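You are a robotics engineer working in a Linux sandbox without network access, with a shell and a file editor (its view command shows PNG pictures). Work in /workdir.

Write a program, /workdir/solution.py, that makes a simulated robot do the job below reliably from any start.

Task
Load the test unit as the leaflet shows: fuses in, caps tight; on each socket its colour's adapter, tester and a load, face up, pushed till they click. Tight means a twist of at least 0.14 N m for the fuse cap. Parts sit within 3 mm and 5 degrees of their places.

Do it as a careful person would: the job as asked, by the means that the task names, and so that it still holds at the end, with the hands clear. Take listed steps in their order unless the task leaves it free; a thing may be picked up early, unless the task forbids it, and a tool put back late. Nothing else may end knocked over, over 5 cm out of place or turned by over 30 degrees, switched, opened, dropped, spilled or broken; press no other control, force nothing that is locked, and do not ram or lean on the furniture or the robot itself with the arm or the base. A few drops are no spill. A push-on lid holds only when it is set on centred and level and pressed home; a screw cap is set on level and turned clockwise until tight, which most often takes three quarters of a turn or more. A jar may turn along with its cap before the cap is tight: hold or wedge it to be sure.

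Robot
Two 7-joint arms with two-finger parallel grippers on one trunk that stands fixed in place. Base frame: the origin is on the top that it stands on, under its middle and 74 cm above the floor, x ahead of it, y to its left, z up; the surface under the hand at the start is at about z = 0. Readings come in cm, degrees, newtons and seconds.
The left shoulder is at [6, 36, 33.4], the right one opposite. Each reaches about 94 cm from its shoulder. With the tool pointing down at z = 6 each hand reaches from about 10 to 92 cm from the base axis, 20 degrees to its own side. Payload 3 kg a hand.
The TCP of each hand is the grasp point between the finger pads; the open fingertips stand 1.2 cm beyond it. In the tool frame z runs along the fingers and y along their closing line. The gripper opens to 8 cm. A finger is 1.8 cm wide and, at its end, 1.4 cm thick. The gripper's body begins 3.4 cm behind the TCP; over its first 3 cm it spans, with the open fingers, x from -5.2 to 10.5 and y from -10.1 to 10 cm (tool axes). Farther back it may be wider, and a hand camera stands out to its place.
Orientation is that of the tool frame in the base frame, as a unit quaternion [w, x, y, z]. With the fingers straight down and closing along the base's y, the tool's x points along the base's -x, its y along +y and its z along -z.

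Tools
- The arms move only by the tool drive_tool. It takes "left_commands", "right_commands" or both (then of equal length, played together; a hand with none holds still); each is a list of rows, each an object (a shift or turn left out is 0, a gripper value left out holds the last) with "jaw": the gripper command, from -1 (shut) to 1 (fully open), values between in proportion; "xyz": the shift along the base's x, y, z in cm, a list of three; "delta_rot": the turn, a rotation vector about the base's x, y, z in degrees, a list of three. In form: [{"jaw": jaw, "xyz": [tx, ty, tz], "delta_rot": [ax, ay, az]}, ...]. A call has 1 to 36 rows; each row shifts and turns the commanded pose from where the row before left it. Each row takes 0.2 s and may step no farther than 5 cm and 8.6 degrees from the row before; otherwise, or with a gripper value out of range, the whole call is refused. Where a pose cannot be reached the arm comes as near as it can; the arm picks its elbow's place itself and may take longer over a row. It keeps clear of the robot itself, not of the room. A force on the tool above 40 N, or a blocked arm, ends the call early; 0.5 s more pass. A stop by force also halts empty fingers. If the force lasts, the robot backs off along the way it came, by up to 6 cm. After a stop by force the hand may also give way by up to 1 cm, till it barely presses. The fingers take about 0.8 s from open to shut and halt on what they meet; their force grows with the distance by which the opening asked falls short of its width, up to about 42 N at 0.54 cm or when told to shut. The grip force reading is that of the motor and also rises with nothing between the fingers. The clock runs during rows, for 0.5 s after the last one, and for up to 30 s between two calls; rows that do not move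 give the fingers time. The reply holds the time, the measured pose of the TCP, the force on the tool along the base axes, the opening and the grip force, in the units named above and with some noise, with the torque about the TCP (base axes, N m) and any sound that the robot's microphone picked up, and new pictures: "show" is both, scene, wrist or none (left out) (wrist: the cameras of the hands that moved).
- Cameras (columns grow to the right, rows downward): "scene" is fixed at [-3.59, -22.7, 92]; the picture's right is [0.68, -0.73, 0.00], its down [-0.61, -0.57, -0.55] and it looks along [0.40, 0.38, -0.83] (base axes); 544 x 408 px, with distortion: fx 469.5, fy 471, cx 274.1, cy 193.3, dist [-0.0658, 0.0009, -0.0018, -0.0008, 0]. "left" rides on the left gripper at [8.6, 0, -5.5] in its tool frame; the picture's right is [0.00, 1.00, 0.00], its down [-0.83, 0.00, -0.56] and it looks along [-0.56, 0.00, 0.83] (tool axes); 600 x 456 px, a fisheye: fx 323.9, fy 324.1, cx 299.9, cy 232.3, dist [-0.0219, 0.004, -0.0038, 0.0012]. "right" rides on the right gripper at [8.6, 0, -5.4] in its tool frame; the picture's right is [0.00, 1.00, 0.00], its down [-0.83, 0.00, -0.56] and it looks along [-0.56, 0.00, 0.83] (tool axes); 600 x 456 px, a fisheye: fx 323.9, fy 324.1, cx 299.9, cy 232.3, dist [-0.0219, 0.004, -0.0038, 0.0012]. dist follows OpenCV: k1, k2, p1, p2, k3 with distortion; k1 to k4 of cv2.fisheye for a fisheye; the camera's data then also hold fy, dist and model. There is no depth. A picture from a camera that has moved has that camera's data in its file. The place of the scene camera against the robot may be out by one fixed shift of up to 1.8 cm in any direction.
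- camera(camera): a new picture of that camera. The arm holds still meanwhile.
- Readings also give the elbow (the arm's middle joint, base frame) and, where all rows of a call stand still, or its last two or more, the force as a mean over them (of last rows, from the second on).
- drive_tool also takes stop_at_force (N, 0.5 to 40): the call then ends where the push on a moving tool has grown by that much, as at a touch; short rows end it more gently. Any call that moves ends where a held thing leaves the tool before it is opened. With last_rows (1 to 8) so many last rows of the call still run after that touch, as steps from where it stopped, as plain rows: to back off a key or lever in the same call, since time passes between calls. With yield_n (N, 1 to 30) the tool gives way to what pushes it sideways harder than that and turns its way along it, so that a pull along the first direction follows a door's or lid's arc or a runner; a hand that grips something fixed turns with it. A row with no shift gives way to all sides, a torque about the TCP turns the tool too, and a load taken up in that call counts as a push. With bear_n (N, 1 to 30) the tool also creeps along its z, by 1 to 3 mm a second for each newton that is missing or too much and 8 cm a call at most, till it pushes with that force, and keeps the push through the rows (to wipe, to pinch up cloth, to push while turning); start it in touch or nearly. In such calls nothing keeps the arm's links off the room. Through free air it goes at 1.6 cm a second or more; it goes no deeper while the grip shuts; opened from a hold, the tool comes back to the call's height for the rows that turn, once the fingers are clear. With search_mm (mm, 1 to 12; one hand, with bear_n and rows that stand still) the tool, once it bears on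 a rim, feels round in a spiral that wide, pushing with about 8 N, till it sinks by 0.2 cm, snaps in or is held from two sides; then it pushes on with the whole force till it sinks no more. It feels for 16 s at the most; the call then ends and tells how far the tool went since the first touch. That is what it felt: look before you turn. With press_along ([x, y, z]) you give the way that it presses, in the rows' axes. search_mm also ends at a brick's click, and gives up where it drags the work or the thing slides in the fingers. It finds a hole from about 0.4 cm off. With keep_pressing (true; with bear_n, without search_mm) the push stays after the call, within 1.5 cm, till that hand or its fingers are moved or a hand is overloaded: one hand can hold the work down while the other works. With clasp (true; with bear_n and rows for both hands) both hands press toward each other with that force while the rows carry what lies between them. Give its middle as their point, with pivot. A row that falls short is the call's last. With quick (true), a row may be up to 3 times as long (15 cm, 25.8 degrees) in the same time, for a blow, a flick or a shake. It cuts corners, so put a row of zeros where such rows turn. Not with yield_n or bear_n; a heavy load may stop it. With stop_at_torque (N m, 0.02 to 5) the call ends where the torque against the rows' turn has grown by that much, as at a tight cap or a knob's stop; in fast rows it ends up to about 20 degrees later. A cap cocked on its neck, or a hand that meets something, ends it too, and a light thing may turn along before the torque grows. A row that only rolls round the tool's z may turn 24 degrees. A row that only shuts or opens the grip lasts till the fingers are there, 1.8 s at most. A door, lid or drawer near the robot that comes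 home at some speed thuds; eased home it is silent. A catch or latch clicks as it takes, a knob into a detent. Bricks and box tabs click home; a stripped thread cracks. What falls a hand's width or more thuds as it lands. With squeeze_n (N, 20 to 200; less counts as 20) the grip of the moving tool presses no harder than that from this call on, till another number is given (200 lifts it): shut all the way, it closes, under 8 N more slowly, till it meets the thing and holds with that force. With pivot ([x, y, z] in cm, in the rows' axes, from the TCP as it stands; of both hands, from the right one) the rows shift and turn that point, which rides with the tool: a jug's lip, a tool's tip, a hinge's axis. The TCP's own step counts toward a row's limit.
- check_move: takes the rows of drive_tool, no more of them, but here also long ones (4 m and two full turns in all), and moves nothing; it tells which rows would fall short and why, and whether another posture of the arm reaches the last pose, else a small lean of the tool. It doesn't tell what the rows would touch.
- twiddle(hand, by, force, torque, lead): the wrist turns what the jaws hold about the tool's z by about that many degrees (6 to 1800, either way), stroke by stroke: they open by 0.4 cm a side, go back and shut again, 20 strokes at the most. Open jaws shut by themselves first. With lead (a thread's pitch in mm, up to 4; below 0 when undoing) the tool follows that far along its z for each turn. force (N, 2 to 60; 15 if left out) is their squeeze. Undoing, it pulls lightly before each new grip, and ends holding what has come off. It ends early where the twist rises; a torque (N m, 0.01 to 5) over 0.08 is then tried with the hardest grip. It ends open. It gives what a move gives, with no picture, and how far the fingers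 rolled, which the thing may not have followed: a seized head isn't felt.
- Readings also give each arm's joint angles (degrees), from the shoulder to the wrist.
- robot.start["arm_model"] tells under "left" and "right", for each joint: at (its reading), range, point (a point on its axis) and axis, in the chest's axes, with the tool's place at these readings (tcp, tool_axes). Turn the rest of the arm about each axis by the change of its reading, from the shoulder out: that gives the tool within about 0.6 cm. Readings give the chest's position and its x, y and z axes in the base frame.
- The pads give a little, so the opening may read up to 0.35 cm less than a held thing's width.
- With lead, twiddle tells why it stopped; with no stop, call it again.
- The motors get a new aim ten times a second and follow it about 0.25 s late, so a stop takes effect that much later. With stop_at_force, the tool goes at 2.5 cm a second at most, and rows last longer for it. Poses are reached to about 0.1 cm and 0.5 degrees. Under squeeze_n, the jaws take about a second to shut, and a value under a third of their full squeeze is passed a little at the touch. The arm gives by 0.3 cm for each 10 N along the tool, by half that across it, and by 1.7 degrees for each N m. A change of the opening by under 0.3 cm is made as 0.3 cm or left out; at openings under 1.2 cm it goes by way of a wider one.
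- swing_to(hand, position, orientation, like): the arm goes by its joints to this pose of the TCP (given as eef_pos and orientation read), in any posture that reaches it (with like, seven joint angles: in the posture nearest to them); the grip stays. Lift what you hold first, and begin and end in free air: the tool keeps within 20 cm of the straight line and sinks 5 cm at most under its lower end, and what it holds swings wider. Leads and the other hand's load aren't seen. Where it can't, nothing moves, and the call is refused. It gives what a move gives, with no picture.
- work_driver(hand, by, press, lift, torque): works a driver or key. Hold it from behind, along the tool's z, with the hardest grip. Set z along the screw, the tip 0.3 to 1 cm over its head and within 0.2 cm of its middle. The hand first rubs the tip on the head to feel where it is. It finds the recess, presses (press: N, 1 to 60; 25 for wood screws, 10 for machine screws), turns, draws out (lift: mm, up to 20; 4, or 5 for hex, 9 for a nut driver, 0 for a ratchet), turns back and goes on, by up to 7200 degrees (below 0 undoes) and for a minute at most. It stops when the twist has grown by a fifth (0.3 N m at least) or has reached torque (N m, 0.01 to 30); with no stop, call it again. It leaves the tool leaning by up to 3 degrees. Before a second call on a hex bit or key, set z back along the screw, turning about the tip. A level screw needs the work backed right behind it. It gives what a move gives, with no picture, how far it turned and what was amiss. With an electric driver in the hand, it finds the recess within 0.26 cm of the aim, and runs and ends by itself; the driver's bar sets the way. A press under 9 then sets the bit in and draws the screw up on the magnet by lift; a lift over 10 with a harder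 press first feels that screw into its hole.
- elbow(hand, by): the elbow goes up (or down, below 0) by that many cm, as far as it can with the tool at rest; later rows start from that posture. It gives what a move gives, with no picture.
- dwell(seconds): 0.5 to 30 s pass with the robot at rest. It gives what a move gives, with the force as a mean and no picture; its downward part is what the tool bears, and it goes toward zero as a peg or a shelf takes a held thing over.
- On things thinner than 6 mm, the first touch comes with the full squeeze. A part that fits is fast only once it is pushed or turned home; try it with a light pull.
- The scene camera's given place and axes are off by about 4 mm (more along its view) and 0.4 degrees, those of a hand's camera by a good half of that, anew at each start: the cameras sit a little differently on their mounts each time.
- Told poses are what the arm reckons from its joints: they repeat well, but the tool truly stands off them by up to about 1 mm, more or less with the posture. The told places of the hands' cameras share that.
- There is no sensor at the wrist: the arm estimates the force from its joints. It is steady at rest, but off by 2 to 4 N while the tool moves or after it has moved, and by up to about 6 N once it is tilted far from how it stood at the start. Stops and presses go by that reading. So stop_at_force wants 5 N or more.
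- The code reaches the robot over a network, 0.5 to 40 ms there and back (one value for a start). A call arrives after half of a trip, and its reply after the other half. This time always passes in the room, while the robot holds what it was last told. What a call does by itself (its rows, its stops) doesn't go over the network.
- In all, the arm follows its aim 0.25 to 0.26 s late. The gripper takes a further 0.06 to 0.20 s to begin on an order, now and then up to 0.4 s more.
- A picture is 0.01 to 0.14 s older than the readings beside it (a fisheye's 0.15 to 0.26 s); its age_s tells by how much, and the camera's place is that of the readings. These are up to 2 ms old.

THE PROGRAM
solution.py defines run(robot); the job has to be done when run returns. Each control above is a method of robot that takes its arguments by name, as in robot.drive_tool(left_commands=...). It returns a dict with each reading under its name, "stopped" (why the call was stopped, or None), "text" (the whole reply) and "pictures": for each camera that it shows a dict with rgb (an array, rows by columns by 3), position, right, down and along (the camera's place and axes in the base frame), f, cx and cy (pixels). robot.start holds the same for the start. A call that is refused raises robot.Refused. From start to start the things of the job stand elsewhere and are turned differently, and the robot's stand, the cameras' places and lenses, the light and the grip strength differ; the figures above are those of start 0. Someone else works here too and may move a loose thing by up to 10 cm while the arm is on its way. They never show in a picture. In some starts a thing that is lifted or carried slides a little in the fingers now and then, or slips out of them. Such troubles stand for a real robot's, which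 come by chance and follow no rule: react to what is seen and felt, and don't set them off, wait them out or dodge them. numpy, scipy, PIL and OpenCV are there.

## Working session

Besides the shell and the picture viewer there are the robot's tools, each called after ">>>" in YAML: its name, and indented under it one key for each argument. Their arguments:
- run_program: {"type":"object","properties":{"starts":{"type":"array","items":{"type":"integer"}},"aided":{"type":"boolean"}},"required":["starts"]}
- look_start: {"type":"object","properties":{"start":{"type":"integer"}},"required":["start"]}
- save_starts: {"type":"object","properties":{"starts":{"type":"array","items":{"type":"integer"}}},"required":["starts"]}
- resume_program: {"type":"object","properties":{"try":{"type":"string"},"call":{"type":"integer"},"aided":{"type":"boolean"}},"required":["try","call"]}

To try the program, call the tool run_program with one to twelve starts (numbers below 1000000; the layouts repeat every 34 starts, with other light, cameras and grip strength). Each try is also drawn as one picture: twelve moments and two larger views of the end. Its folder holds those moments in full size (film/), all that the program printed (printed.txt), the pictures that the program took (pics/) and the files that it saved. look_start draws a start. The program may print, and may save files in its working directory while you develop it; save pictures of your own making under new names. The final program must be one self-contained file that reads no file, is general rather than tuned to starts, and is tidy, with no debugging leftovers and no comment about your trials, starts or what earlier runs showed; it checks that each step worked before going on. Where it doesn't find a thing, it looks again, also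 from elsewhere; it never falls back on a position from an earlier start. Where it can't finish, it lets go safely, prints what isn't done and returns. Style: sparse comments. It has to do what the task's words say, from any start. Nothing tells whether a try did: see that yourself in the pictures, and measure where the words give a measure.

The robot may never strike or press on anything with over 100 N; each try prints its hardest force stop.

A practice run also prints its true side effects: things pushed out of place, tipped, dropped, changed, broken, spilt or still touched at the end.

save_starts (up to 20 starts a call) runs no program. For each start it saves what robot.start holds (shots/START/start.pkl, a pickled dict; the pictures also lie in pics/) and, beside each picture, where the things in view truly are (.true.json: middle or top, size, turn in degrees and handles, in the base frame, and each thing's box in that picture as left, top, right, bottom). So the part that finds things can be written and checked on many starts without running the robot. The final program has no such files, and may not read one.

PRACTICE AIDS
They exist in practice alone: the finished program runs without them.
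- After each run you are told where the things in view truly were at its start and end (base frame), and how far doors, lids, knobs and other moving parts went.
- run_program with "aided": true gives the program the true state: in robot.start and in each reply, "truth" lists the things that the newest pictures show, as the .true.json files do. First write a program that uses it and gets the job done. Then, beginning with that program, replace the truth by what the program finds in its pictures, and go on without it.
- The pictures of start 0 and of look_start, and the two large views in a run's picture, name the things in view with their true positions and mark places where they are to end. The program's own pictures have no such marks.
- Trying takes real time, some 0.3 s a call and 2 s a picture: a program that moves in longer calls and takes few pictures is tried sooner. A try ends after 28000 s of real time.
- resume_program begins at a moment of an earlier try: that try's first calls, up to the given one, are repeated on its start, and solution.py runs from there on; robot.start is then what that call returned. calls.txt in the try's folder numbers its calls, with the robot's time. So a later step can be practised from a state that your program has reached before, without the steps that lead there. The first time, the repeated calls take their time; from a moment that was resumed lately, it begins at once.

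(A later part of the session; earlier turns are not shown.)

>>> run_program:
  starts: [114,115,116,117,118,119,120,121,122,123,124,125]

```text
start 114: the program ran to its end; ended at 1197 s after 901 calls; force stops 0; side effects: none; picture: runs/055_start114/film.png
truly, at the start (base frame, cm): cartridge fuse middle [17.8, -17.7, 1.9], turned 166.0 degrees; cartridge fuse middle [38.6, 14.6, 1.9], turned -30.0 degrees; cartridge fuse middle [20.4, -32.5, 1.9], turned 128.0 degrees; cartridge fuse middle [16.9, -14.4, 1.9], turned -3.0 degrees; power adapter middle [38.4, 0.0, 1.6], turned -85.0 degrees; usb tester middle [23.3, -52.2, 0.8], turned -103.0 degrees; load resistor middle [19.8, -42.7, 1.0], turned -83.0 degrees; power adapter middle [29.7, 0.6, 1.6], turned -92.0 degrees; usb tester middle [15.8, -25.5, 0.8], turned -113.0 degrees; load resistor middle [39.2, -48.6, 1.0], turned -106.0 degrees; fuse cap middle [32.6, -16.9, 1.4], turned 74.0 degrees; power adapter middle [38.7, 6.4, 1.6], turned -92.0 degrees; usb tester middle [30.2, -45.3, 0.8], turned -110.0 degrees; load resistor middle [37.8, -32.3, 1.0], turned -98.0 degrees; fuse cap middle [41.6, -25.0, 1.4], turned -22.0 degrees; power adapter middle [29.0, 6.9, 1.6], turned -91.0 degrees
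truly, at the end (base frame, cm): cartridge fuse middle [49.7, -8.8, 6.1], turned 14.0 degrees; power adapter middle [43.3, -8.8, 3.2], turned -90.0 degrees; usb tester middle [37.7, -8.8, 3.2], turned -90.0 degrees; load resistor middle [32.8, -31.3, 3.1], turned -90.0 degrees; fuse cap middle [49.7, -31.2, 7.2], turned -39.0 degrees; power adapter middle [43.3, -16.2, 3.2], turned -90.0 degrees; usb tester middle [37.7, -16.3, 3.2], turned -90.0 degrees; load resistor middle [32.8, -23.8, 3.2], turned -90.0 degrees; fuse cap middle [49.7, -8.7, 7.2], turned 29.0 degrees; power adapter middle [43.3, -23.8, 3.2], turned -90.0 degrees; usb tester middle [37.7, -23.8, 3.2], turned -90.0 degrees; load resistor middle [32.8, -16.3, 3.2], turned -90.0 degrees; fuse cap middle [49.7, -23.7, 7.2], turned -22.0 degrees; power adapter middle [43.3, -31.3, 3.2], turned -90.0 degrees; usb tester middle [37.7, -31.3, 3.2], turned -90.0 degrees; load resistor middle [32.8, -8.8, 3.1], turned -90.0 degrees
blue channel, load: the load slipped out
The test unit is loaded.

start 115: the program ran to its end; ended at 1116 s after 846 calls; force stops 0; side effects: none; picture: runs/055_start115/film.png
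truly, at the start (base frame, cm): cartridge fuse middle [28.4, 17.9, 1.9], turned 70.0 degrees; cartridge fuse middle [34.1, 24.5, 1.9], turned -73.0 degrees; cartridge fuse middle [44.1, 7.4, 1.9], turned -137.0 degrees; cartridge fuse middle [42.2, 10.8, 1.9], turned 45.0 degrees; power adapter middle [38.3, 39.7, 1.6], turned -77.0 degrees; usb tester middle [19.2, -7.8, 0.8], turned -69.0 degrees; load resistor middle [17.5, 0.7, 1.0], turned -73.0 degrees; fuse cap middle [40.5, 29.9, 1.4], turned 124.0 degrees; power adapter middle [28.0, 40.7, 1.6], turned -94.0 degrees; usb tester middle [19.8, 13.3, 0.8], turned -66.0 degrees; load resistor middle [34.4, -11.5, 1.0], turned -88.0 degrees; fuse cap middle [42.4, 22.9, 1.4], turned 98.0 degrees; power adapter middle [38.4, 47.0, 1.6], turned -87.0 degrees; usb tester middle [30.3, -5.5, 0.8], turned -81.0 degrees; load resistor middle [44.7, -3.1, 1.0], turned -91.0 degrees; fuse cap middle [48.2, 49.9, 1.4], turned 37.0 degrees
truly, at the end (base frame, cm): power adapter middle [43.3, 31.3, 3.2], turned -90.0 degrees; usb tester middle [37.7, 31.3, 3.2], turned -90.0 degrees; load resistor middle [32.8, 31.3, 3.2], turned -90.0 degrees; fuse cap middle [49.7, 16.3, 7.2], turned 125.0 degrees; power adapter middle [43.3, 23.8, 3.2], turned -90.0 degrees; usb tester middle [37.7, 23.8, 3.2], turned -90.0 degrees; load resistor middle [32.8, 8.8, 3.1], turned -90.0 degrees; fuse cap middle [49.7, 23.8, 7.2], turned 98.0 degrees; power adapter middle [43.3, 16.3, 3.2], turned -90.0 degrees; usb tester middle [37.7, 16.3, 3.2], turned -90.0 degrees; load resistor middle [32.8, 16.3, 3.1], turned -90.0 degrees; fuse cap middle [49.7, 31.3, 7.2], turned 38.0 degrees; power adapter middle [43.3, 8.8, 3.2], turned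 -90.0 degrees; usb tester middle [37.7, 8.7, 3.2], turned -90.0 degrees; load resistor middle [32.8, 23.7, 3.1], turned -90.0 degrees; fuse cap middle [49.7, 8.8, 7.2], turned 53.0 degrees
The test unit is loaded.

start 116: the program ran to its end; ended at 1308 s after 984 calls; force stops 1, the hardest at 40 N; side effects: none; picture: runs/055_start116/film.png
truly, at the start (base frame, cm): cartridge fuse middle [33.9, -12.4, 1.9], turned 121.0 degrees; cartridge fuse middle [37.9, -7.0, 1.9], turned 91.0 degrees; cartridge fuse middle [44.1, -34.3, 1.9], turned -13.0 degrees; cartridge fuse middle [30.0, -23.4, 1.9], turned 107.0 degrees; power adapter middle [37.5, -0.3, 1.6], turned -89.0 degrees; usb tester middle [26.0, -53.0, 0.8], turned -100.0 degrees; load resistor middle [24.0, -42.8, 1.0], turned -105.0 degrees; power adapter middle [28.1, 0.8, 1.6], turned -90.0 degrees; usb tester middle [26.4, -27.6, 0.8], turned -98.0 degrees; load resistor middle [40.1, -53.7, 1.0], turned -92.0 degrees; fuse cap middle [31.5, -16.9, 1.4], turned 118.0 degrees; power adapter middle [38.4, 7.0, 1.6], turned -87.0 degrees; usb tester middle [45.1, -48.8, 0.8], turned -91.0 degrees; load resistor middle [48.6, -41.7, 1.0], turned -83.0 degrees; fuse cap middle [35.6, -23.8, 1.4], turned 32.0 degrees; power adapter middle [29.0, 7.2, 1.6], turned -93.0 degrees
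truly, at the end (base frame, cm): cartridge fuse middle [49.7, -8.7, 6.1], turned 91.0 degrees; cartridge fuse middle [49.7, -23.8, 6.1], turned 100.0 degrees; cartridge fuse middle [49.7, -31.2, 6.1], turned -40.0 degrees; cartridge fuse middle [49.7, -16.3, 6.1], turned 77.0 degrees; power adapter middle [43.3, -8.7, 3.2], turned -90.0 degrees; usb tester middle [37.7, -8.8, 3.2], turned -90.0 degrees; load resistor middle [32.8, -8.8, 3.1], turned -90.0 degrees; fuse cap middle [49.7, -31.2, 7.2], turned 98.0 degrees; power adapter middle [43.3, -16.2, 3.2], turned -90.0 degrees; usb tester middle [37.7, -16.2, 3.2], turned -90.0 degrees; load resistor middle [32.8, -23.8, 3.2], turned -90.0 degrees; fuse cap middle [49.7, -8.7, 7.2], turned 118.0 degrees; power adapter middle [43.3, -23.7, 3.2], turned -90.0 degrees; usb tester middle [37.7, -23.8, 3.2], turned -90.0 degrees; load resistor middle [32.8, -31.3, 3.1], turned -90.0 degrees; fuse cap middle [49.7, -16.2, 7.2], turned 31.0 degrees
red channel, tester: the red tester is not in its place
The test unit is loaded.

start 117: the program ran to its end; ended at 1165 s after 889 calls; force stops 0; side effects: none; picture: runs/055_start117/film.png
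truly, at the start (base frame, cm): cartridge fuse middle [25.9, -26.7, 1.9], turned -63.0 degrees; cartridge fuse middle [22.9, 8.6, 2.1], turned -99.0 degrees; cartridge fuse middle [43.8, -23.2, 1.9], turned 55.0 degrees; cartridge fuse middle [16.8, -14.1, 1.9], turned 10.0 degrees; power adapter middle [38.0, -1.2, 1.6], turned -81.0 degrees; usb tester middle [26.6, -49.4, 0.8], turned -109.0 degrees; load resistor middle [21.9, -43.9, 1.0], turned -90.0 degrees; fuse cap middle [34.5, -18.1, 1.4], turned -85.0 degrees; power adapter middle [27.6, 0.7, 1.6], turned -89.0 degrees; usb tester middle [33.1, -27.1, 0.8], turned -69.0 degrees; load resistor middle [35.5, -53.1, 1.0], turned -91.0 degrees; fuse cap middle [34.5, -13.6, 1.4], turned 91.0 degrees; power adapter middle [38.4, 7.0, 1.6], turned -87.0 degrees; usb tester middle [22.8, -32.3, 0.8], turned -72.0 degrees; load resistor middle [44.5, -40.9, 1.0], turned -86.0 degrees; fuse cap middle [48.5, 3.8, 1.4], turned -20.0 degrees
truly, at the end (base frame, cm): cartridge fuse middle [49.7, -16.2, 6.1], turned -55.0 degrees; cartridge fuse middle [49.7, -31.2, 6.1], turned 55.0 degrees; power adapter middle [43.3, -8.7, 3.2], turned -90.0 degrees; usb tester middle [37.7, -8.8, 3.2], turned -90.0 degrees; load resistor middle [32.8, -16.3, 3.1], turned -90.0 degrees; fuse cap middle [49.7, -31.2, 7.2], turned -86.0 degrees; power adapter middle [43.3, -16.2, 3.2], turned -90.0 degrees; usb tester middle [37.7, -16.2, 3.1], turned -90.0 degrees; load resistor middle [32.8, -31.3, 3.1], turned -90.0 degrees; fuse cap middle [49.7, -16.2, 7.2], turned 40.0 degrees; power adapter middle [43.3, -23.7, 3.2], turned -90.0 degrees; usb tester middle [37.7, -23.8, 3.2], turned -90.0 degrees; load resistor middle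 [32.8, -23.8, 3.2], turned -90.0 degrees; fuse cap middle [49.7, -23.7, 7.2], turned 37.0 degrees; power adapter middle [43.3, -31.2, 3.2], turned -90.0 degrees; usb tester middle [37.7, -31.3, 3.2], turned -90.0 degrees
green channel, adapter: the green adapter slipped out
The test unit is loaded.

start 118: the program ran to its end; ended at 1191 s after 901 calls; force stops 0; side effects: none; picture: runs/055_start118/film.png
truly, at the start (base frame, cm): cartridge fuse middle [26.2, -23.7, 1.9], turned -123.0 degrees; cartridge fuse middle [43.0, -12.4, 1.9], turned 65.0 degrees; cartridge fuse middle [42.9, -15.7, 1.9], turned -59.0 degrees; power adapter middle [38.0, 0.0, 1.6], turned -96.0 degrees; usb tester middle [22.0, -51.5, 0.8], turned -93.0 degrees; load resistor middle [25.7, -43.7, 1.0], turned -84.0 degrees; fuse cap middle [16.3, -22.8, 1.4], turned -43.0 degrees; power adapter middle [28.6, 0.0, 1.6], turned -94.0 degrees; usb tester middle [18.3, -28.9, 0.8], turned -113.0 degrees; load resistor middle [33.9, -49.4, 1.0], turned -118.0 degrees; power adapter middle [38.9, 6.7, 1.6], turned -84.0 degrees; usb tester middle [36.3, -43.0, 0.8], turned -86.0 degrees; load resistor middle [34.4, -31.0, 1.0], turned -75.0 degrees; fuse cap middle [60.0, 11.6, 1.4], turned -115.0 degrees; power adapter middle [27.6, 6.4, 1.6], turned -91.0 degrees; usb tester middle [31.2, -36.6, 0.8], turned -85.0 degrees
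truly, at the end (base frame, cm): cartridge fuse middle [49.7, -31.2, 6.1], turned 65.0 degrees; cartridge fuse middle [49.7, -23.7, 6.1], turned -57.0 degrees; power adapter middle [43.3, -8.8, 3.2], turned -90.0 degrees; usb tester middle [37.7, -8.8, 3.1], turned -90.0 degrees; load resistor middle [32.8, -8.8, 3.1], turned -90.0 degrees; fuse cap middle [49.7, -31.2, 7.2], turned -118.0 degrees; power adapter middle [43.3, -16.2, 3.2], turned -90.0 degrees; usb tester middle [37.7, -16.2, 3.1], turned -90.0 degrees; load resistor middle [32.8, -31.2, 3.1], turned -90.0 degrees; fuse cap middle [49.7, -23.7, 7.2], turned -105.0 degrees; power adapter middle [43.3, -23.7, 3.2], turned -90.0 degrees; usb tester middle [37.7, -23.7, 3.2], turned -90.0 degrees; load resistor middle [32.8, -16.2, 3.1], turned -90.0 degrees; fuse cap middle [49.7, -16.2, 7.2], turned -55.0 degrees; power adapter middle [43.3, -31.2, 3.2], turned -90.0 degrees; usb tester middle [37.7, -31.3, 3.1], turned -90.0 degrees
The test unit is loaded.

start 119: the program ran to its end; ended at 1317 s after 958 calls; force stops 0; side effects: none; picture: runs/055_start119/film.png
truly, at the start (base frame, cm): cartridge fuse middle [16.6, -22.5, 1.9], turned 121.0 degrees; cartridge fuse middle [15.3, -3.5, 1.9], turned -136.0 degrees; cartridge fuse middle [27.6, -13.4, 1.9], turned 135.0 degrees; cartridge fuse middle [37.9, -14.9, 1.9], turned 74.0 degrees; power adapter middle [37.1, 0.2, 1.6], turned -86.0 degrees; usb tester middle [28.2, -48.1, 0.8], turned -93.0 degrees; load resistor middle [18.0, -34.9, 1.0], turned -90.0 degrees; power adapter middle [28.6, 0.0, 1.6], turned -94.0 degrees; usb tester middle [21.9, -40.5, 0.8], turned -69.0 degrees; load resistor middle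 [43.7, -53.1, 1.0], turned -102.0 degrees; fuse cap middle [42.9, -21.3, 1.4], turned 108.0 degrees; power adapter middle [38.4, 7.0, 1.6], turned -87.0 degrees; usb tester middle [46.1, -44.1, 0.8], turned -63.0 degrees; load resistor middle [40.1, -28.5, 1.0], turned -96.0 degrees; fuse cap middle [29.9, -22.2, 1.4], turned 44.0 degrees; power adapter middle [29.0, 7.2, 1.6], turned -93.0 degrees
truly, at the end (base frame, cm): cartridge fuse middle [49.7, -8.8, 6.1], turned 134.0 degrees; cartridge fuse middle [49.7, -23.7, 6.1], turned 79.0 degrees; power adapter middle [43.3, -8.8, 3.2], turned -90.0 degrees; usb tester middle [37.7, -8.8, 3.1], turned -90.0 degrees; load resistor middle [32.8, -31.2, 3.1], turned -90.0 degrees; fuse cap middle [49.7, -23.7, 7.2], turned 114.0 degrees; power adapter middle [43.3, -16.3, 3.2], turned -90.0 degrees; usb tester middle [37.7, -16.2, 3.1], turned -90.0 degrees; load resistor middle [32.8, -23.8, 3.2], turned -90.0 degrees; fuse cap middle [49.7, -31.2, 7.2], turned 107.0 degrees; power adapter middle [43.3, -23.8, 3.2], turned -90.0 degrees; usb tester middle [37.7, -23.8, 3.2], turned -90.0 degrees; load resistor middle [32.8, -8.8, 3.1], turned -90.0 degrees; fuse cap middle [49.7, -16.2, 7.2], turned 43.0 degrees; power adapter middle [43.3, -31.3, 3.2], turned -90.0 degrees; usb tester middle [37.7, -31.3, 3.1], turned -90.0 degrees
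green channel, adapter: the green adapter is not where it was
The test unit is loaded.

start 120: the program ran to its end; ended at 1196 s after 902 calls; force stops 0; side effects: none; picture: runs/055_start120/film.png
truly, at the start (base frame, cm): cartridge fuse middle [29.3, 30.8, 1.9], turned -76.0 degrees; cartridge fuse middle [27.7, 27.3, 1.9], turned 117.0 degrees; cartridge fuse middle [43.0, 28.0, 1.9], turned 58.0 degrees; cartridge fuse middle [32.4, 33.1, 1.9], turned 81.0 degrees; power adapter middle [37.7, 49.9, 1.6], turned -91.0 degrees; usb tester middle [24.2, 3.1, 0.8], turned -106.0 degrees; load resistor middle [17.1, 18.5, 1.0], turned -64.0 degrees; fuse cap middle [38.0, 42.3, 1.4], turned 73.0 degrees; power adapter middle [28.9, 50.0, 1.6], turned -96.0 degrees; usb tester middle [21.0, 12.3, 0.8], turned -110.0 degrees; load resistor middle [36.4, 1.9, 1.0], turned -83.0 degrees; fuse cap middle [12.4, 50.4, 1.4], turned 86.0 degrees; power adapter middle [38.4, 56.2, 1.6], turned -92.0 degrees; usb tester middle [38.1, 7.2, 0.8], turned -82.0 degrees; load resistor middle [38.5, 18.1, 1.0], turned -101.0 degrees; fuse cap middle [52.0, 67.5, 1.4], turned 27.0 degrees
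truly, at the end (base frame, cm): power adapter middle [43.3, 41.3, 3.2], turned -90.0 degrees; usb tester middle [37.7, 41.3, 3.1], turned -90.0 degrees; load resistor middle [32.8, 26.3, 3.1], turned -90.0 degrees; fuse cap middle [49.7, 33.8, 7.2], turned 72.0 degrees; power adapter middle [43.3, 33.8, 3.2], turned -90.0 degrees; usb tester middle [37.7, 33.8, 3.1], turned -90.0 degrees; load resistor middle [32.8, 33.8, 3.1], turned -90.0 degrees; fuse cap middle [49.7, 18.8, 7.2], turned 26.0 degrees; power adapter middle [43.3, 26.3, 3.2], turned -90.0 degrees; usb tester middle [37.7, 26.3, 3.1], turned -90.0 degrees; load resistor middle [32.8, 41.3, 3.1], turned -90.0 degrees; fuse cap middle [49.7, 26.3, 7.2], turned -2.0 degrees; power adapter middle [43.3, 18.8, 3.2], turned -90.0 degrees; usb tester middle [37.7, 18.8, 3.1], turned -90.0 degrees; load resistor middle [32.8, 18.8, 3.0], turned -90.0 degrees; fuse cap middle [49.7, 41.3, 7.2], turned 26.0 degrees
blue channel, adapter: the blue adapter slipped out
The test unit is loaded.

start 121: the program ran to its end; ended at 1377 s after 1031 calls; force stops 0; side effects: none; picture: runs/055_start121/film.png
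truly, at the start (base frame, cm): cartridge fuse middle [25.0, 3.4, 1.9], turned 51.0 degrees; cartridge fuse middle [11.3, 18.5, 1.9], turned -67.0 degrees; cartridge fuse middle [32.9, 15.6, 1.9], turned -125.0 degrees; cartridge fuse middle [36.3, 23.1, 1.9], turned 70.0 degrees; power adapter middle [38.5, 38.7, 1.6], turned -89.0 degrees; usb tester middle [27.0, -10.0, 0.8], turned -72.0 degrees; load resistor middle [34.0, 8.0, 1.0], turned -64.0 degrees; fuse cap middle [17.2, 2.8, 1.4], turned -14.0 degrees; power adapter middle [28.6, 40.0, 1.6], turned -94.0 degrees; usb tester middle [25.8, -3.9, 0.8], turned -92.0 degrees; load resistor middle [36.4, -10.0, 1.0], turned -116.0 degrees; fuse cap middle [13.9, -11.3, 1.4], turned 121.0 degrees; power adapter middle [38.4, 47.0, 1.6], turned -87.0 degrees; usb tester middle [35.0, -3.0, 0.8], turned -97.0 degrees; load resistor middle [46.5, -2.7, 1.0], turned -97.0 degrees; fuse cap middle [38.4, 16.2, 1.4], turned -22.0 degrees
truly, at the end (base frame, cm): power adapter middle [43.3, 31.3, 3.2], turned -90.0 degrees; usb tester middle [37.7, 31.3, 3.1], turned -90.0 degrees; load resistor middle [23.1, 6.2, 1.4], turned -118.0 degrees; fuse cap middle [49.7, 31.3, 7.2], turned 16.0 degrees; power adapter middle [43.3, 23.8, 3.2], turned -90.0 degrees; usb tester middle [37.7, 23.8, 3.2], turned -90.0 degrees; load resistor middle [32.8, 8.8, 3.0], turned -90.0 degrees; fuse cap middle [49.7, 16.3, 7.2], turned 121.0 degrees; power adapter middle [43.3, 16.3, 3.2], turned -90.0 degrees; usb tester middle [37.7, 16.3, 3.2], turned -90.0 degrees; load resistor middle [32.8, 31.3, 3.0], turned -90.0 degrees; fuse cap middle [49.7, 23.8, 7.2], turned -22.0 degrees; power adapter middle [43.3, 8.8, 3.2],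 turned -90.0 degrees; usb tester middle [37.7, 8.8, 3.1], turned -90.0 degrees; load resistor middle [32.8, 23.8, 3.2], turned -90.0 degrees; fuse cap middle [49.7, 8.8, 7.2], turned 108.0 degrees
red channel, load: the load slipped out
green channel, load: something is in the hand's way
green channel, load: no load was found
green channel, load: no load was found
green channel, load: no load was found
green channel, load: no load was found
Not done: load of the green channel

start 122: the program ran to its end; ended at 1248 s after 928 calls; force stops 0; side effects: none; picture: runs/055_start122/film.png
truly, at the start (base frame, cm): cartridge fuse middle [34.2, 13.8, 1.9], turned -96.0 degrees; cartridge fuse middle [29.2, 33.1, 1.9], turned -110.0 degrees; cartridge fuse middle [16.9, 29.9, 1.9], turned 46.0 degrees; cartridge fuse middle [12.8, 19.8, 1.9], turned 15.0 degrees; power adapter middle [37.5, 38.9, 1.6], turned -86.0 degrees; usb tester middle [14.5, 3.4, 0.8], turned -106.0 degrees; load resistor middle [24.6, 9.6, 1.0], turned -116.0 degrees; fuse cap middle [36.5, 20.0, 1.4], turned -90.0 degrees; power adapter middle [28.6, 40.0, 1.6], turned -94.0 degrees; usb tester middle [25.3, -2.4, 0.8], turned -79.0 degrees; load resistor middle [33.6, -9.9, 1.0], turned -99.0 degrees; fuse cap middle [41.4, 9.5, 1.4], turned -169.0 degrees; power adapter middle [38.7, 45.9, 1.6], turned -84.0 degrees; usb tester middle [35.9, -2.8, 0.8], turned -98.0 degrees; load resistor middle [47.0, -2.0, 1.0], turned -75.0 degrees; fuse cap middle [43.9, 59.1, 1.4], turned 77.0 degrees
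truly, at the end (base frame, cm): power adapter middle [43.3, 31.2, 3.2], turned -90.0 degrees; usb tester middle [37.7, 31.3, 3.2], turned -90.0 degrees; load resistor middle [32.8, 31.3, 3.1], turned -90.0 degrees; fuse cap middle [49.7, 23.8, 7.2], turned -91.0 degrees; power adapter middle [43.3, 23.7, 3.2], turned -90.0 degrees; usb tester middle [37.7, 23.8, 3.2], turned -90.0 degrees; load resistor middle [32.8, 23.8, 3.2], turned -90.0 degrees; fuse cap middle [49.7, 31.3, 7.2], turned -169.0 degrees; power adapter middle [43.3, 16.3, 3.2], turned -90.0 degrees; usb tester middle [37.7, 16.2, 3.1], turned -90.0 degrees; load resistor middle [32.8, 16.2, 3.0], turned -90.0 degrees; fuse cap middle [49.7, 8.8, 7.2], turned 107.0 degrees; power adapter middle [43.3, 8.7, 3.2], turned -90.0 degrees; usb tester middle [37.7, 8.7, 3.2], turned -90.0 degrees; load resistor middle [32.8, 8.7, 3.2], turned -90.0 degrees; fuse cap middle [49.7, 16.3, 7.2], turned -35.0 degrees
blue channel, load: the load is not where it was
The test unit is loaded.

start 123: the program ran to its end; ended at 1183 s after 882 calls; force stops 0; side effects: none; picture: runs/055_start123/film.png
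truly, at the start (base frame, cm): cartridge fuse middle [41.2, 37.6, 1.9], turned -152.0 degrees; cartridge fuse middle [31.6, 13.3, 1.9], turned 69.0 degrees; cartridge fuse middle [32.9, 40.1, 1.9], turned -16.0 degrees; cartridge fuse middle [34.7, 34.4, 1.9], turned -176.0 degrees; power adapter middle [38.1, 50.7, 1.6], turned -90.0 degrees; usb tester middle [23.1, 2.1, 0.8], turned -86.0 degrees; load resistor middle [26.4, 6.7, 1.0], turned -87.0 degrees; fuse cap middle [15.5, 49.7, 1.4], turned 42.0 degrees; power adapter middle [28.6, 50.0, 1.6], turned -94.0 degrees; usb tester middle [22.6, 19.1, 0.8], turned -72.0 degrees; load resistor middle [35.8, -2.3, 1.0], turned -110.0 degrees; fuse cap middle [10.1, 11.2, 1.4], turned 91.0 degrees; power adapter middle [38.2, 56.9, 1.6], turned -88.0 degrees; usb tester middle [43.1, 8.1, 0.8], turned -87.0 degrees; load resistor middle [39.3, 20.7, 1.0], turned -102.0 degrees; fuse cap middle [40.5, 26.9, 1.4], turned 70.0 degrees
truly, at the end (base frame, cm): power adapter middle [43.3, 41.3, 3.2], turned -90.0 degrees; usb tester middle [37.7, 41.2, 3.2], turned -90.0 degrees; load resistor middle [32.8, 41.2, 3.2], turned -90.0 degrees; fuse cap middle [49.7, 18.8, 7.2], turned 12.0 degrees; power adapter middle [43.3, 33.8, 3.2], turned -90.0 degrees; usb tester middle [37.7, 33.8, 3.2], turned -90.0 degrees; load resistor middle [32.8, 26.3, 3.1], turned -90.0 degrees; fuse cap middle [49.7, 26.3, 7.2], turned 105.0 degrees; power adapter middle [43.3, 26.3, 3.2], turned -90.0 degrees; usb tester middle [37.7, 26.3, 3.1], turned -90.0 degrees; load resistor middle [32.8, 18.8, 3.1], turned -90.0 degrees; fuse cap middle [49.7, 33.8, 7.2], turned 69.0 degrees; power adapter middle [43.3, 18.8, 3.2], turned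 -90.0 degrees; usb tester middle [37.7, 18.8, 3.2], turned -90.0 degrees; load resistor middle [32.8, 33.7, 3.2], turned -90.0 degrees; fuse cap middle [49.7, 41.3, 7.2], turned -20.0 degrees
The test unit is loaded.

start 124: the program ran to its end; ended at 1125 s after 853 calls; force stops 0; side effects: none; picture: runs/055_start124/film.png
truly, at the start (base frame, cm): cartridge fuse middle [39.3, -13.9, 1.9], turned 140.0 degrees; cartridge fuse middle [32.9, -21.3, 1.9], turned 40.0 degrees; cartridge fuse middle [43.8, -12.6, 1.9], turned -48.0 degrees; power adapter middle [38.2, -0.5, 1.6], turned -85.0 degrees; usb tester middle [23.7, -49.0, 0.8], turned -94.0 degrees; load resistor middle [23.4, -32.5, 1.0], turned -97.0 degrees; fuse cap middle [31.4, -17.2, 1.4], turned -167.0 degrees; power adapter middle [27.4, 0.3, 1.6], turned -90.0 degrees; usb tester middle [21.7, -37.9, 0.8], turned -104.0 degrees; load resistor middle [44.0, -53.9, 1.0], turned -100.0 degrees; fuse cap middle [26.1, -22.6, 1.4], turned 164.0 degrees; power adapter middle [38.5, 6.1, 1.6], turned -91.0 degrees; usb tester middle [34.6, -42.3, 0.8], turned -88.0 degrees; load resistor middle [43.4, -38.0, 1.0], turned -106.0 degrees; fuse cap middle [34.9, -8.9, 1.4], turned -67.0 degrees; power adapter middle [29.0, 7.2, 1.6], turned -93.0 degrees
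truly, at the end (base frame, cm): cartridge fuse middle [49.7, -16.2, 6.1], turned 141.0 degrees; cartridge fuse middle [49.7, -8.7, 6.1], turned 116.0 degrees; cartridge fuse middle [49.7, -31.2, 6.1], turned -34.0 degrees; power adapter middle [43.3, -8.7, 3.2], turned -90.0 degrees; usb tester middle [37.7, -8.7, 3.2], turned -90.0 degrees; load resistor middle [32.8, -16.2, 3.1], turned -90.0 degrees; fuse cap middle [49.7, -8.7, 7.2], turned -166.0 degrees; power adapter middle [43.3, -16.2, 3.2], turned -90.0 degrees; usb tester middle [37.7, -16.2, 3.2], turned -90.0 degrees; load resistor middle [32.8, -31.2, 3.2], turned -90.0 degrees; fuse cap middle [49.7, -23.7, 7.2], turned -167.0 degrees; power adapter middle [43.3, -23.7, 3.2], turned -90.0 degrees; usb tester middle [37.7, -23.7, 3.2], turned -90.0 degrees; load resistor middle [32.8, -8.7, 3.1], turned -90.0 degrees; fuse cap middle [49.7, -16.2, 7.2], turned -67.0 degrees; power adapter middle [43.3, -31.2, 3.2], turned -90.0 degrees
The test unit is loaded.

start 125: the program ran to its end; ended at 1110 s after 835 calls; force stops 0; side effects: none; picture: runs/055_start125/film.png
truly, at the start (base frame, cm): cartridge fuse middle [46.2, 54.1, 1.9], turned 105.0 degrees; cartridge fuse middle [29.6, 19.8, 1.9], turned 173.0 degrees; cartridge fuse middle [13.8, 20.9, 1.9], turned -116.0 degrees; cartridge fuse middle [44.5, 36.2, 1.9], turned 75.0 degrees; power adapter middle [37.9, 39.4, 1.6], turned -93.0 degrees; usb tester middle [21.0, -8.6, 0.8], turned -88.0 degrees; load resistor middle [14.4, 7.8, 1.0], turned -72.0 degrees; fuse cap middle [38.2, 23.2, 1.4], turned 122.0 degrees; power adapter middle [27.8, 40.6, 1.6], turned -98.0 degrees; usb tester middle [28.3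, 11.4, 0.8], turned -54.0 degrees; load resistor middle [35.9, -10.3, 1.0], turned -63.0 degrees; fuse cap middle [42.6, 14.7, 1.4], turned 63.0 degrees; power adapter middle [37.8, 45.6, 1.6], turned -88.0 degrees; usb tester middle [32.0, -3.8, 0.8], turned -83.0 degrees; load resistor middle [43.0, -1.3, 1.0], turned -104.0 degrees; fuse cap middle [35.8, 14.2, 1.4], turned -134.0 degrees
truly, at the end (base frame, cm): power adapter middle [43.3, 31.3, 3.2], turned -90.0 degrees; usb tester middle [37.7, 31.2, 3.2], turned -90.0 degrees; load resistor middle [32.8, 23.8, 3.2], turned -90.0 degrees; fuse cap middle [49.7, 23.8, 7.2], turned 122.0 degrees; power adapter middle [43.3, 23.8, 3.2], turned -90.0 degrees; usb tester middle [37.7, 23.8, 3.2], turned -90.0 degrees; load resistor middle [32.8, 16.3, 3.2], turned -90.0 degrees; fuse cap middle [49.7, 8.8, 7.2], turned 45.0 degrees; power adapter middle [43.3, 16.3, 3.2], turned -90.0 degrees; usb tester middle [37.7, 16.3, 3.2], turned -90.0 degrees; load resistor middle [32.8, 8.8, 3.0], turned -90.0 degrees; fuse cap middle [49.7, 31.3, 7.2], turned -134.0 degrees; power adapter middle [43.3, 8.8, 3.2], turned -90.0 degrees; usb tester middle [37.7, 8.8, 3.1], turned -90.0 degrees; load resistor middle [32.8, 31.3, 3.2], turned -90.0 degrees; fuse cap middle [49.7, 16.3, 7.2], turned 31.0 degrees
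The test unit is loaded.
```

View /workdir/runs/055_start121/film.png

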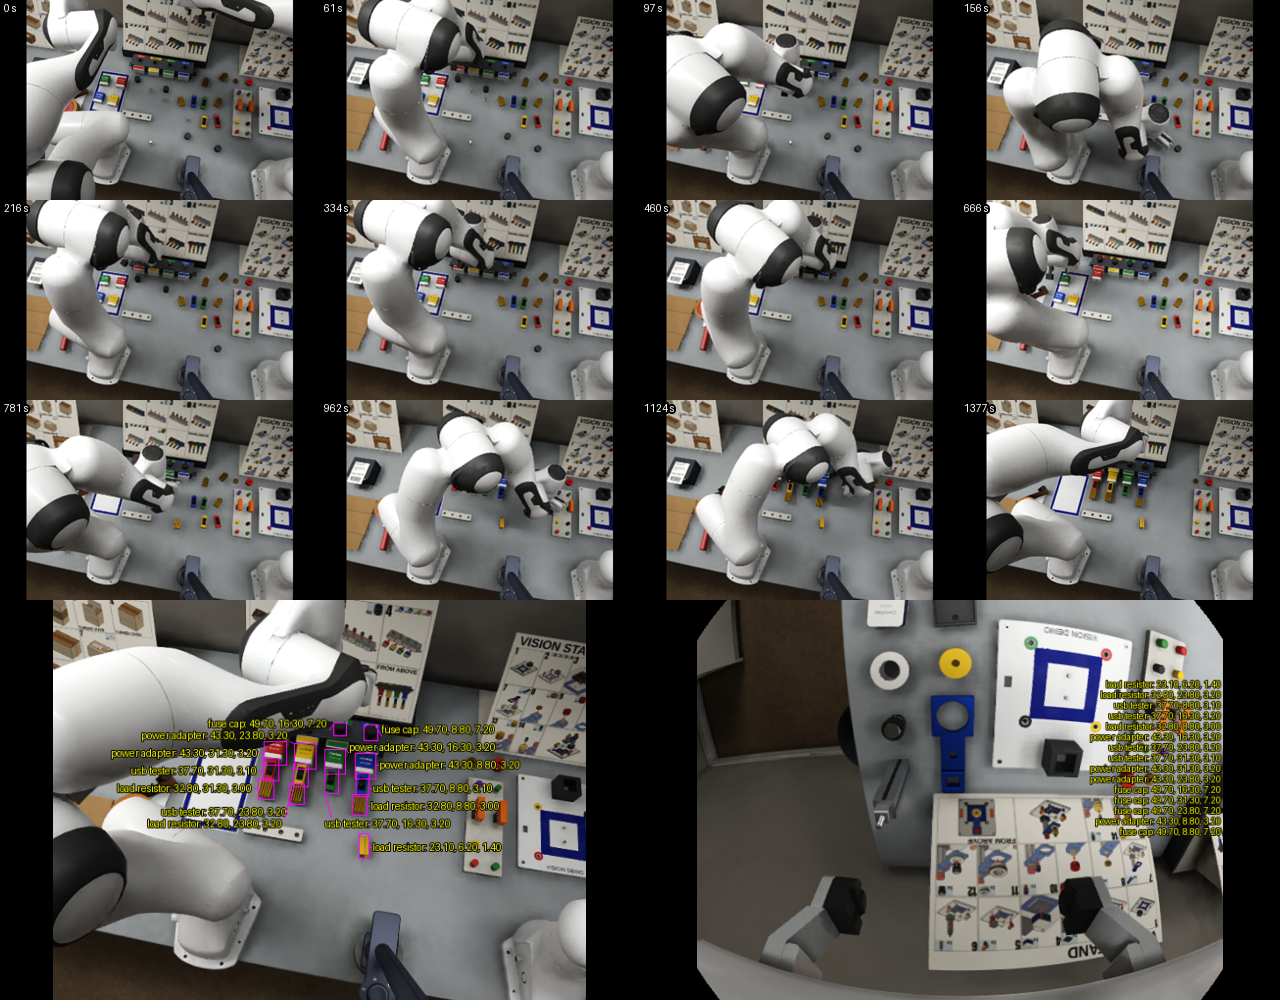

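```bash
cd /workdir; ls runs/055_start121/pics | grep png | sort -n | tail -100 | tr '\n' ' '; sed -n 135,216p src/d_parts.py
```

```text
825_left.png 827_left.png 829_left.png 831_left.png 834_left.png 836_left.png 838_left.png 840_left.png 842_left.png 846_left.png 850_left.png 853_left.png 856_left.png 869_left.png 871_left.png 875_left.png 879_left.png 882_left.png 885_left.png 898_left.png 900_left.png 904_left.png 919_left.png 923_left.png 926_left.png 929_left.png 941_left.png 943_left.png 945_left.png 947_left.png 949_left.png 951_left.png 953_left.png 955_left.png 957_left.png 959_left.png 962_left.png 964_left.png 966_left.png 968_left.png 970_left.png 972_left.png 974_left.png 976_left.png 978_left.png 980_left.png 982_left.png 984_left.png 986_left.png 988_left.png 990_left.png 992_left.png 994_left.png 996_left.png 998_left.png 1000_left.png 1002_left.png 1005_left.png 1007_left.png 1009_left.png 1011_left.png 1013_left.png 1015_left.png 1017_left.png 1019_left.png 1021_left.png 1023_left.png 1025_left.png 1027_left.png 1029_left.png 1031_left.png 1033_left.png 1035_left.png 1037_left.png 1039_left.png 1041_left.png 1043_left.png 1045_left.png 1047_left.png 1049_left.png 1051_left.png 1054_left.png 1056_left.png 1058_left.png 1060_left.png 1062_left.png 1064_left.png 1066_left.png 1068_left.png 1070_left.png 1072_left.png 1074_left.png 1076_left.png 1078_left.png 1081_left.png 1084_left.png 1086_left.png 1088_left.png 1090_left.png 1092_left.png                        for yaw in range(0, 180 if KINDS[kind].nose or roll else 1, 10)])
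    return scores.max(0), 10 * scores.argmax(0)


def shows_plug(views, part):
    """How well the tip of a USB plug shows in front of a part."""
    half, top = (0.22, 0.6) if part.roll % 180 else (0.6, 0.22)
    tip, corners = Shape(), [(0.5, -half, top), (1.2, -half, top), (1.2, half, top), (0.5, half, top)]
    for a, b in zip(corners, corners[1:]):
        tip.edge(a, b, ((0, 0, 1), (0, 0, 0)), (0.8, 0, top), "any", (0.2, 0.4, 0.6, 0.8))
    return fit_flat(tip, views, part.frame, (0.1, 0.05, 0.05, 1), (2, 2))[1]


def shows_face(views, part, roll):
    """Above 0 if print, display or fins show where this roll puts a plug's face, below 0 if it is plain there."""
    frame, (_, half, top) = part.frame @ Frame(axes=turn("x", roll)), KINDS[part.kind].size[1]
    face = frame(grid(np.arange(-2.8, -0.6, 0.05), np.arange(0.6 - half, half - 0.6, 0.05), [top])[:, :, 0])
    total, weights = 0, 1e-6
    for view in views:
        pixels, sight = view.pixel(face), frame.local(view.camera.origin) - (-2, 0, top)
        image = view.sample(view.rgb, pixels)
        detail = (cv2.GaussianBlur(image, (0, 0), 1) - cv2.GaussianBlur(image, (0, 0), 3)) / (image.max(2).mean() + 40)
        weight = view.sees(pixels).all() * (max(0, unit_vector(sight)[2] - 0.25) * 100 / (sight @ sight)) ** 2
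        total, weights = total + weight * math.log(detail.std() / PLAIN[part.kind] + 1e-3), weights + weight
    return total / weights


def likelier_roll(views, part):
    """Of the two rolls that give a plug the same outline, the one that its face speaks for."""
    return max((part.roll, wrap(part.roll + 180)), key=lambda roll: shows_face(views, part, roll))


def shows_rod(views, frame):
    """How much a rod looks like a fuse: pale, warmer in tone than what lies beside it, and standing free."""
    marks = []
    for view in views:
        side = unit_vector(np.cross(view.camera.origin - frame.origin, frame.axes[:, 2]))
        axis = frame(np.outer(np.linspace(0.5, 3.5, 7), (0, 0, 1)))
        pixels = view.pixel(axis[:, None] + np.outer((-1.1, -0.85, -0.2, 0.2, 0.85, 1.1), side))
        left, rod, right = view.sample(view.rgb, pixels).reshape(7, 3, 2, 3).mean(2).transpose(1, 0, 2)
        warmth = [(strip[:, 0] - strip[:, 2]) / (strip.mean(1) + 20) for strip in (left, rod, right)]
        warm = ramp(warmth[1] - np.maximum(warmth[0], warmth[2]), 0, 0.04)
        alone = ramp(abs(left - right).mean(1) / (rod.mean(1) + 20), 0.25, 0.05)
        pale = view.sample(view.colour("plain"), pixels)[:, 2:4].mean(1) / 255
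        marks += list(((warm + alone) / 2 + (pale - 1))[view.sees(pixels).all(1)])
    return np.mean(marks or [0])


def find_parts(views, kind, colour, roll, low, high):
    """The parts of a kind that lie between two corners of the table with this roll, likeliest first."""
    cell, size = 0.25, lying_size(kind, roll)
    xs, ys = (np.arange(a, b, cell) for a, b in zip(low, high))
    strength, yaws = blobs(views, kind, colour, roll, xs, ys, cell)
    peaks = np.argwhere((strength == ndimage.maximum_filter(strength, 7)) & (strength > 0.08))
    peaks = sorted(peaks, key=lambda peak: -strength[tuple(peak)])[:{"fuse": 80, "cap": 40, "load": 8}.get(kind, 3)]
    found = []
    for i, j in peaks:
        place = np.array([xs[i], ys[j], -size[0][2]])
        near = [view for view in views if view.sees(view.pixel(place[None]))[0]]
        near = sorted(near, key=lambda view: np.linalg.norm(view.camera.origin - place))[:5]
        tries = []
        flips = range(0, 360, {"adapter": 90, "tester": 180, "load": 180}.get(kind, 360))
        slides = (0, -0.8, 0.8) if kind == "fuse" and roll and strength[i, j] > 0.3 else (0,)
        for flip, slide in itertools.product(flips, slides) if near else ():
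            middle = (-1.85, 0, 0) if kind == "adapter" else np.mean(size, 0) * (1, 1, 0) + (0, slide, 0)
            part = Part(kind, colour, Frame.flat(*place, yaws[i, j] + flip) @ Frame(middle).inverse(), roll)
            part.frame, score = fit_flat(part.shape, near, part.frame, (0.5, 0.5, 0.1, 8),
                                         (14, 9, 5, 3, 2) if kind == "cap" else (7, 4, 3, 2))
            if kind == "fuse":
                rod = part.frame @ Frame(axes=turn("x", roll))
                score = 0.6 * score + 0.4 * shows_rod(near, rod) + 0.1 * plan_view(near, "glint", rod([[0, 0, 3.8]]))[0]
            part.score = score * ramp(strength[i, j], -0.1, 0.2)
            tries.append((score + (shows_plug(near, part) if kind in ("tester", "load") else 0), part))
        found += [max(tries, key=lambda one: one[0])[1]] if tries else []
    parts = []
    for part in sorted(found, key=lambda part: -part.score):
        if all(np.linalg.norm(part.middle - other.middle) > 1.8 * size[1][1] for other in parts):
            parts.append(part)
    return parts
```

```bash
cd /workdir; cat runs/055_start121/pics/1092_left.json; ls runs/055_start121/pics | grep left.png | sort -n | head -14 | tr '\n' ' '; cat runs/055_start121/pics/000_left.json; sed -n 1,140p src/b_view.py
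```

```text
{"position": [38.85, 48.96, 24.84], "right": [0.0013, 1.0, 0.0018], "down": [0.9439, -0.0018, 0.3302], "along": [0.3302, 0.0012, -0.9439], "f": 323.9, "cx": 299.9, "cy": 232.3, "fy": 324.1, "dist": [-0.0219, 0.004, -0.0038, 0.0012], "model": "fisheye", "age_s": 0.243}000_left.png 007_left.png 009_left.png 011_left.png 014_left.png 016_left.png 018_left.png 021_left.png 023_left.png 025_left.png 031_left.png 039_left.png 049_left.png 054_left.png {"position": [25.39, 43.17, 39.01], "right": [-0.0003, 1.0, 0.0022], "down": [0.827, -0.0009, 0.5623], "along": [0.5623, 0.002, -0.827], "f": 323.9, "cx": 299.9, "cy": 232.3, "fy": 324.1, "dist": [-0.0219, 0.004, -0.0038, 0.0012], "model": "fisheye", "age_s": 0.218}class View:
    """A picture, white-balanced, with its camera and a mask of the pixels that the hand leaves free."""

    def __init__(self, picture, opening=8.0, mount=Frame()):
        self.told = Frame(picture["position"], np.transpose([picture[k] for k in ("right", "down", "along")]))
        self.camera = self.told @ mount
        self.focal = np.array([picture["f"], picture["fy"]])
        self.centre = np.array([picture["cx"], picture["cy"]])
        self.dist = picture["dist"]
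        self.fisheye = picture["model"] == "fisheye"
        rgb = picture["rgb"].astype(np.float32)
        self.free = self.hand_mask(rgb.shape[:2], opening)
        table = self.pixel(grid(np.arange(8, 62), np.arange(-70, 70), [0])[:, :, 0])
        table = self.sample(rgb, table)[self.sees(table)]
        table = table[(np.ptp(table, axis=1) < 0.3 * table.max(1)) & (table.min(1) > 40)]
        if len(table) > 50:
            rgb *= 140 / np.median(table.mean(1)) / np.median(table / table.mean(1, keepdims=True), 0)
        self.rgb = cv2.GaussianBlur(rgb, (0, 0), 0.6)
        self.maps = {}

    def pixel(self, points, camera=None):
        return self.lens((camera or self.camera).local(points))

    def lens(self, points):
        k, xy, depth = self.dist, points[..., :2], points[..., 2]
        radius = np.sqrt(xy[..., 0] ** 2 + xy[..., 1] ** 2) + 1e-9
        if self.fisheye:
            a = np.arctan2(radius, depth)
            scale = a * (1 + a * a * (k[0] + a * a * (k[1] + a * a * (k[2] + a * a * k[3])))) / radius
        else:
            a = np.minimum(radius / np.maximum(depth, 1e-3), 1.5)
            scale = a * (1 + a * a * (k[0] + a * a * k[1])) / radius
        return xy * scale[..., None] * self.focal + self.centre

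    def hand_mask(self, shape, opening):
        """2 where the hand leaves the view free, 1 at the fingers and 0 elsewhere."""
        free = np.full(shape, 2, np.uint8)
        if self.fisheye:
            camera = Frame(CAMERA_IN_TOOL, turn("y", -34.25) @ turn("z", 90))
            for low, high in hand_boxes(opening)[:4]:
                box = grid(*[np.linspace(a - 0.1, b + 0.1, 7) for a, b in zip(low, high)]).reshape(-1, 3)
                cv2.fillConvexPoly(free, cv2.convexHull(self.pixel(box, camera).astype(np.int32)), 1)
            edge = self.pixel(np.linspace((1.5, -14, -3.3), (1.5, 14, -3.3), 30), camera)
            cv2.fillPoly(free, [np.vstack([edge, [[900, 900], [-300, 900]]]).astype(np.int32)], 0)
            rows, columns = np.indices(shape)
            free[np.hypot(columns - self.centre[0], rows - self.centre[1]) > 335] = 0
        free[[0, 1, -2, -1]] = free[:, [0, 1, -2, -1]] = 0
        return free

    def sees(self, pixels, level=2):
        return self.sample(self.free, pixels) >= level

    def colour(self, name):
        """How much each pixel has the named colour, from 0 to 255."""
        if not self.maps:
            hue, saturation, value = cv2.split(cv2.cvtColor(self.rgb, cv2.COLOR_RGB2HSV))
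            saturation *= value / (value + 8)
            maps = {key: ramp(saturation, 0.3, 0.5) * ramp(abs(wrap(hue - middle)), 1.5 * width, width)
                    for key, (middle, width) in HUES.items()}
            maps["dark"] = ramp(value, 120, 45) * ramp(saturation, 0.5, 0.35)
            grey = cv2.GaussianBlur(self.rgb.mean(2), (0, 0), 1)
            around = np.min([cv2.dilate(grey, cv2.circle(np.zeros((2 * r + 1,) * 2, np.uint8), (r, r), r, 1))
                             for r in (7, 10, 13)], 0)
            maps["glint"] = ramp(grey / (around + 1), 1.0, 1.15) * ramp(saturation, 0.3, 0.2) * ramp(grey, 80, 120)
            around = np.float32(cv2.medianBlur(np.uint8(grey.clip(0, 255)), 27))
            maps["plain"] = ramp(value, 40, 60) * ramp(saturation, 0.35, 0.22)
            maps["speck"] = ramp(abs(grey - around) / (around + 20), 0.03, 0.15) * maps["plain"]
            maps["bare"] = ramp(saturation, 0.2, 0.12) * ramp(abs(value - 130), 60, 45) * (1 - maps["speck"])
            self.maps = {key: np.uint8(255 * image) for key, image in maps.items()}
        return self.maps[name]

    def slopes(self):
        """The edges in the light and in two colour contrasts; strong ones count little more than weak ones."""
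        layers = np.log(self.rgb + 25) @ np.float32([(1, 1, 1), (6, 0, -6), (-4, 8, -4)]).T
        slopes = np.stack([cv2.Sobel(layers, -1, *order) for order in ((1, 0), (0, 1))], -1)
        return np.moveaxis(slopes / np.sqrt((slopes ** 2).sum(-1, keepdims=True) + 1), 2, 0)

    @staticmethod
    def sample(image, pixels):
        if not pixels.size:
            return np.zeros(pixels.shape[:-1] + image.shape[2:], image.dtype)
        flat = np.float32(pixels).reshape(-1, pixels.shape[-2], 2)
        return cv2.remap(image, flat, None, cv2.INTER_LINEAR).reshape(pixels.shape[:-1] + image.shape[2:])


def hand_boxes(opening):
    """The hand as boxes (low and high corner) in tool axes: fingers, body, block and camera."""
    half, boxes = opening / 2, []
    for side in (-1, 1):
        for inner, outer, back, front, x in ((0, 1.4, -1.0, 1.2, 0.9), (0.8, 2.6, -3.4, -1.0, 1.1)):
            ys = sorted((side * (half + inner), side * (half + outer)))
            boxes.append(((-x, ys[0], back), (x, ys[1], front)))
    return boxes + [((-1.6, -10.1, -5.4), (1.6, 10.1, -3.4)), ((-2.6, -10.1, -10.4), (2.6, 10.1, -5.4)),
                    ((-5.2, -1.5, -9.0), (-2.6, 1.5, -4.8)), ((7.0, -1.5, -8.2), (11.0, 1.5, -4.1)),
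                    ((2.6, -1.5, -9.4), (7.0, 1.5, -6.6))]


def plan_view(views, name, points):
    """The mean of a colour map over the views that see the given points; near views count more."""
    total, weights = 0, 1e-3
    for view in views:
        pixels = view.pixel(points)
        weight = np.float32(view.sees(pixels) * (900 / ((points - view.camera.origin) ** 2).sum(-1)) ** 1.5)
        total, weights = total + view.sample(view.colour(name), pixels) * weight, weights + weight
    return total / (255 * weights)


def stamp(boxes, yaw, cell):
    """A kernel that takes the weighted means over boxes (weight, x0, x1, y0, y1), turned by yaw."""
    n = int(max(np.hypot(max(-x0, x1), max(-y0, y1)) for _, x0, x1, y0, y1 in boxes) / cell) + 1
    x, y = np.moveaxis(grid(*[np.arange(-n, n + 1) * cell] * 2) @ turn("z", yaw)[:2, :2], -1, 0)
    kernel = np.zeros(x.shape, np.float32)
    for weight, x0, x1, y0, y1 in boxes:
        inside = ramp(np.minimum.reduce([x - x0, x1 - x, y - y0, y1 - y]), -cell / 2, cell / 2)
        kernel += weight * inside / inside.sum()
    return kernel


# The colour patch on each socket and the label behind each holder: x from, x to, half width, height.
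UNIT_MARKS = ((0.22, 1.66, 2.485, 5.32), (6.56, 7.94, 2.82, 5.82))


def find_unit(views):
    """A score up to 1 and the unit's rough frame, from its eight colour marks."""
    cell, best = 0.4, (0, None)
    xs, ys = np.arange(20, 75, cell), np.arange(-70, 70, cell)
    layers = [[plan_view(views, name, grid(xs, ys, [z])[:, :, 0]) for name in COLOURS] for *_, z in UNIT_MARKS]
    for yaw in range(-30, 31, 3):
        score = 0
        for maps, (x0, x1, half, _) in zip(layers, UNIT_MARKS):
            for layer, y in zip(maps, CHANNEL_Y):
                boxes = [(1, x0, x1, y - half, y + half), (-0.5, x1 + 0.6, x1 + 2.4, y - half, y + half),
                         (-0.5, x0 - 2.4, x0 - 0.6, y - half, y + half)]
                score = score + ramp(cv2.filter2D(layer, -1, stamp(boxes, yaw, cell)), 0, 1) / 8
        i, j = np.unravel_index(score.argmax(), score.shape)
        if score[i, j] > best[0]:
            best = (score[i, j], Frame.flat(xs[i], ys[j], 0, yaw))
    return best
```

>>> save_starts:
  starts: [121,116]

```text
shots/121: start.pkl, pics/000_scene.true.json, pics/000_right.true.json, pics/000_left.true.json
shots/116: start.pkl, pics/000_scene.true.json, pics/000_right.true.json, pics/000_left.true.json
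```

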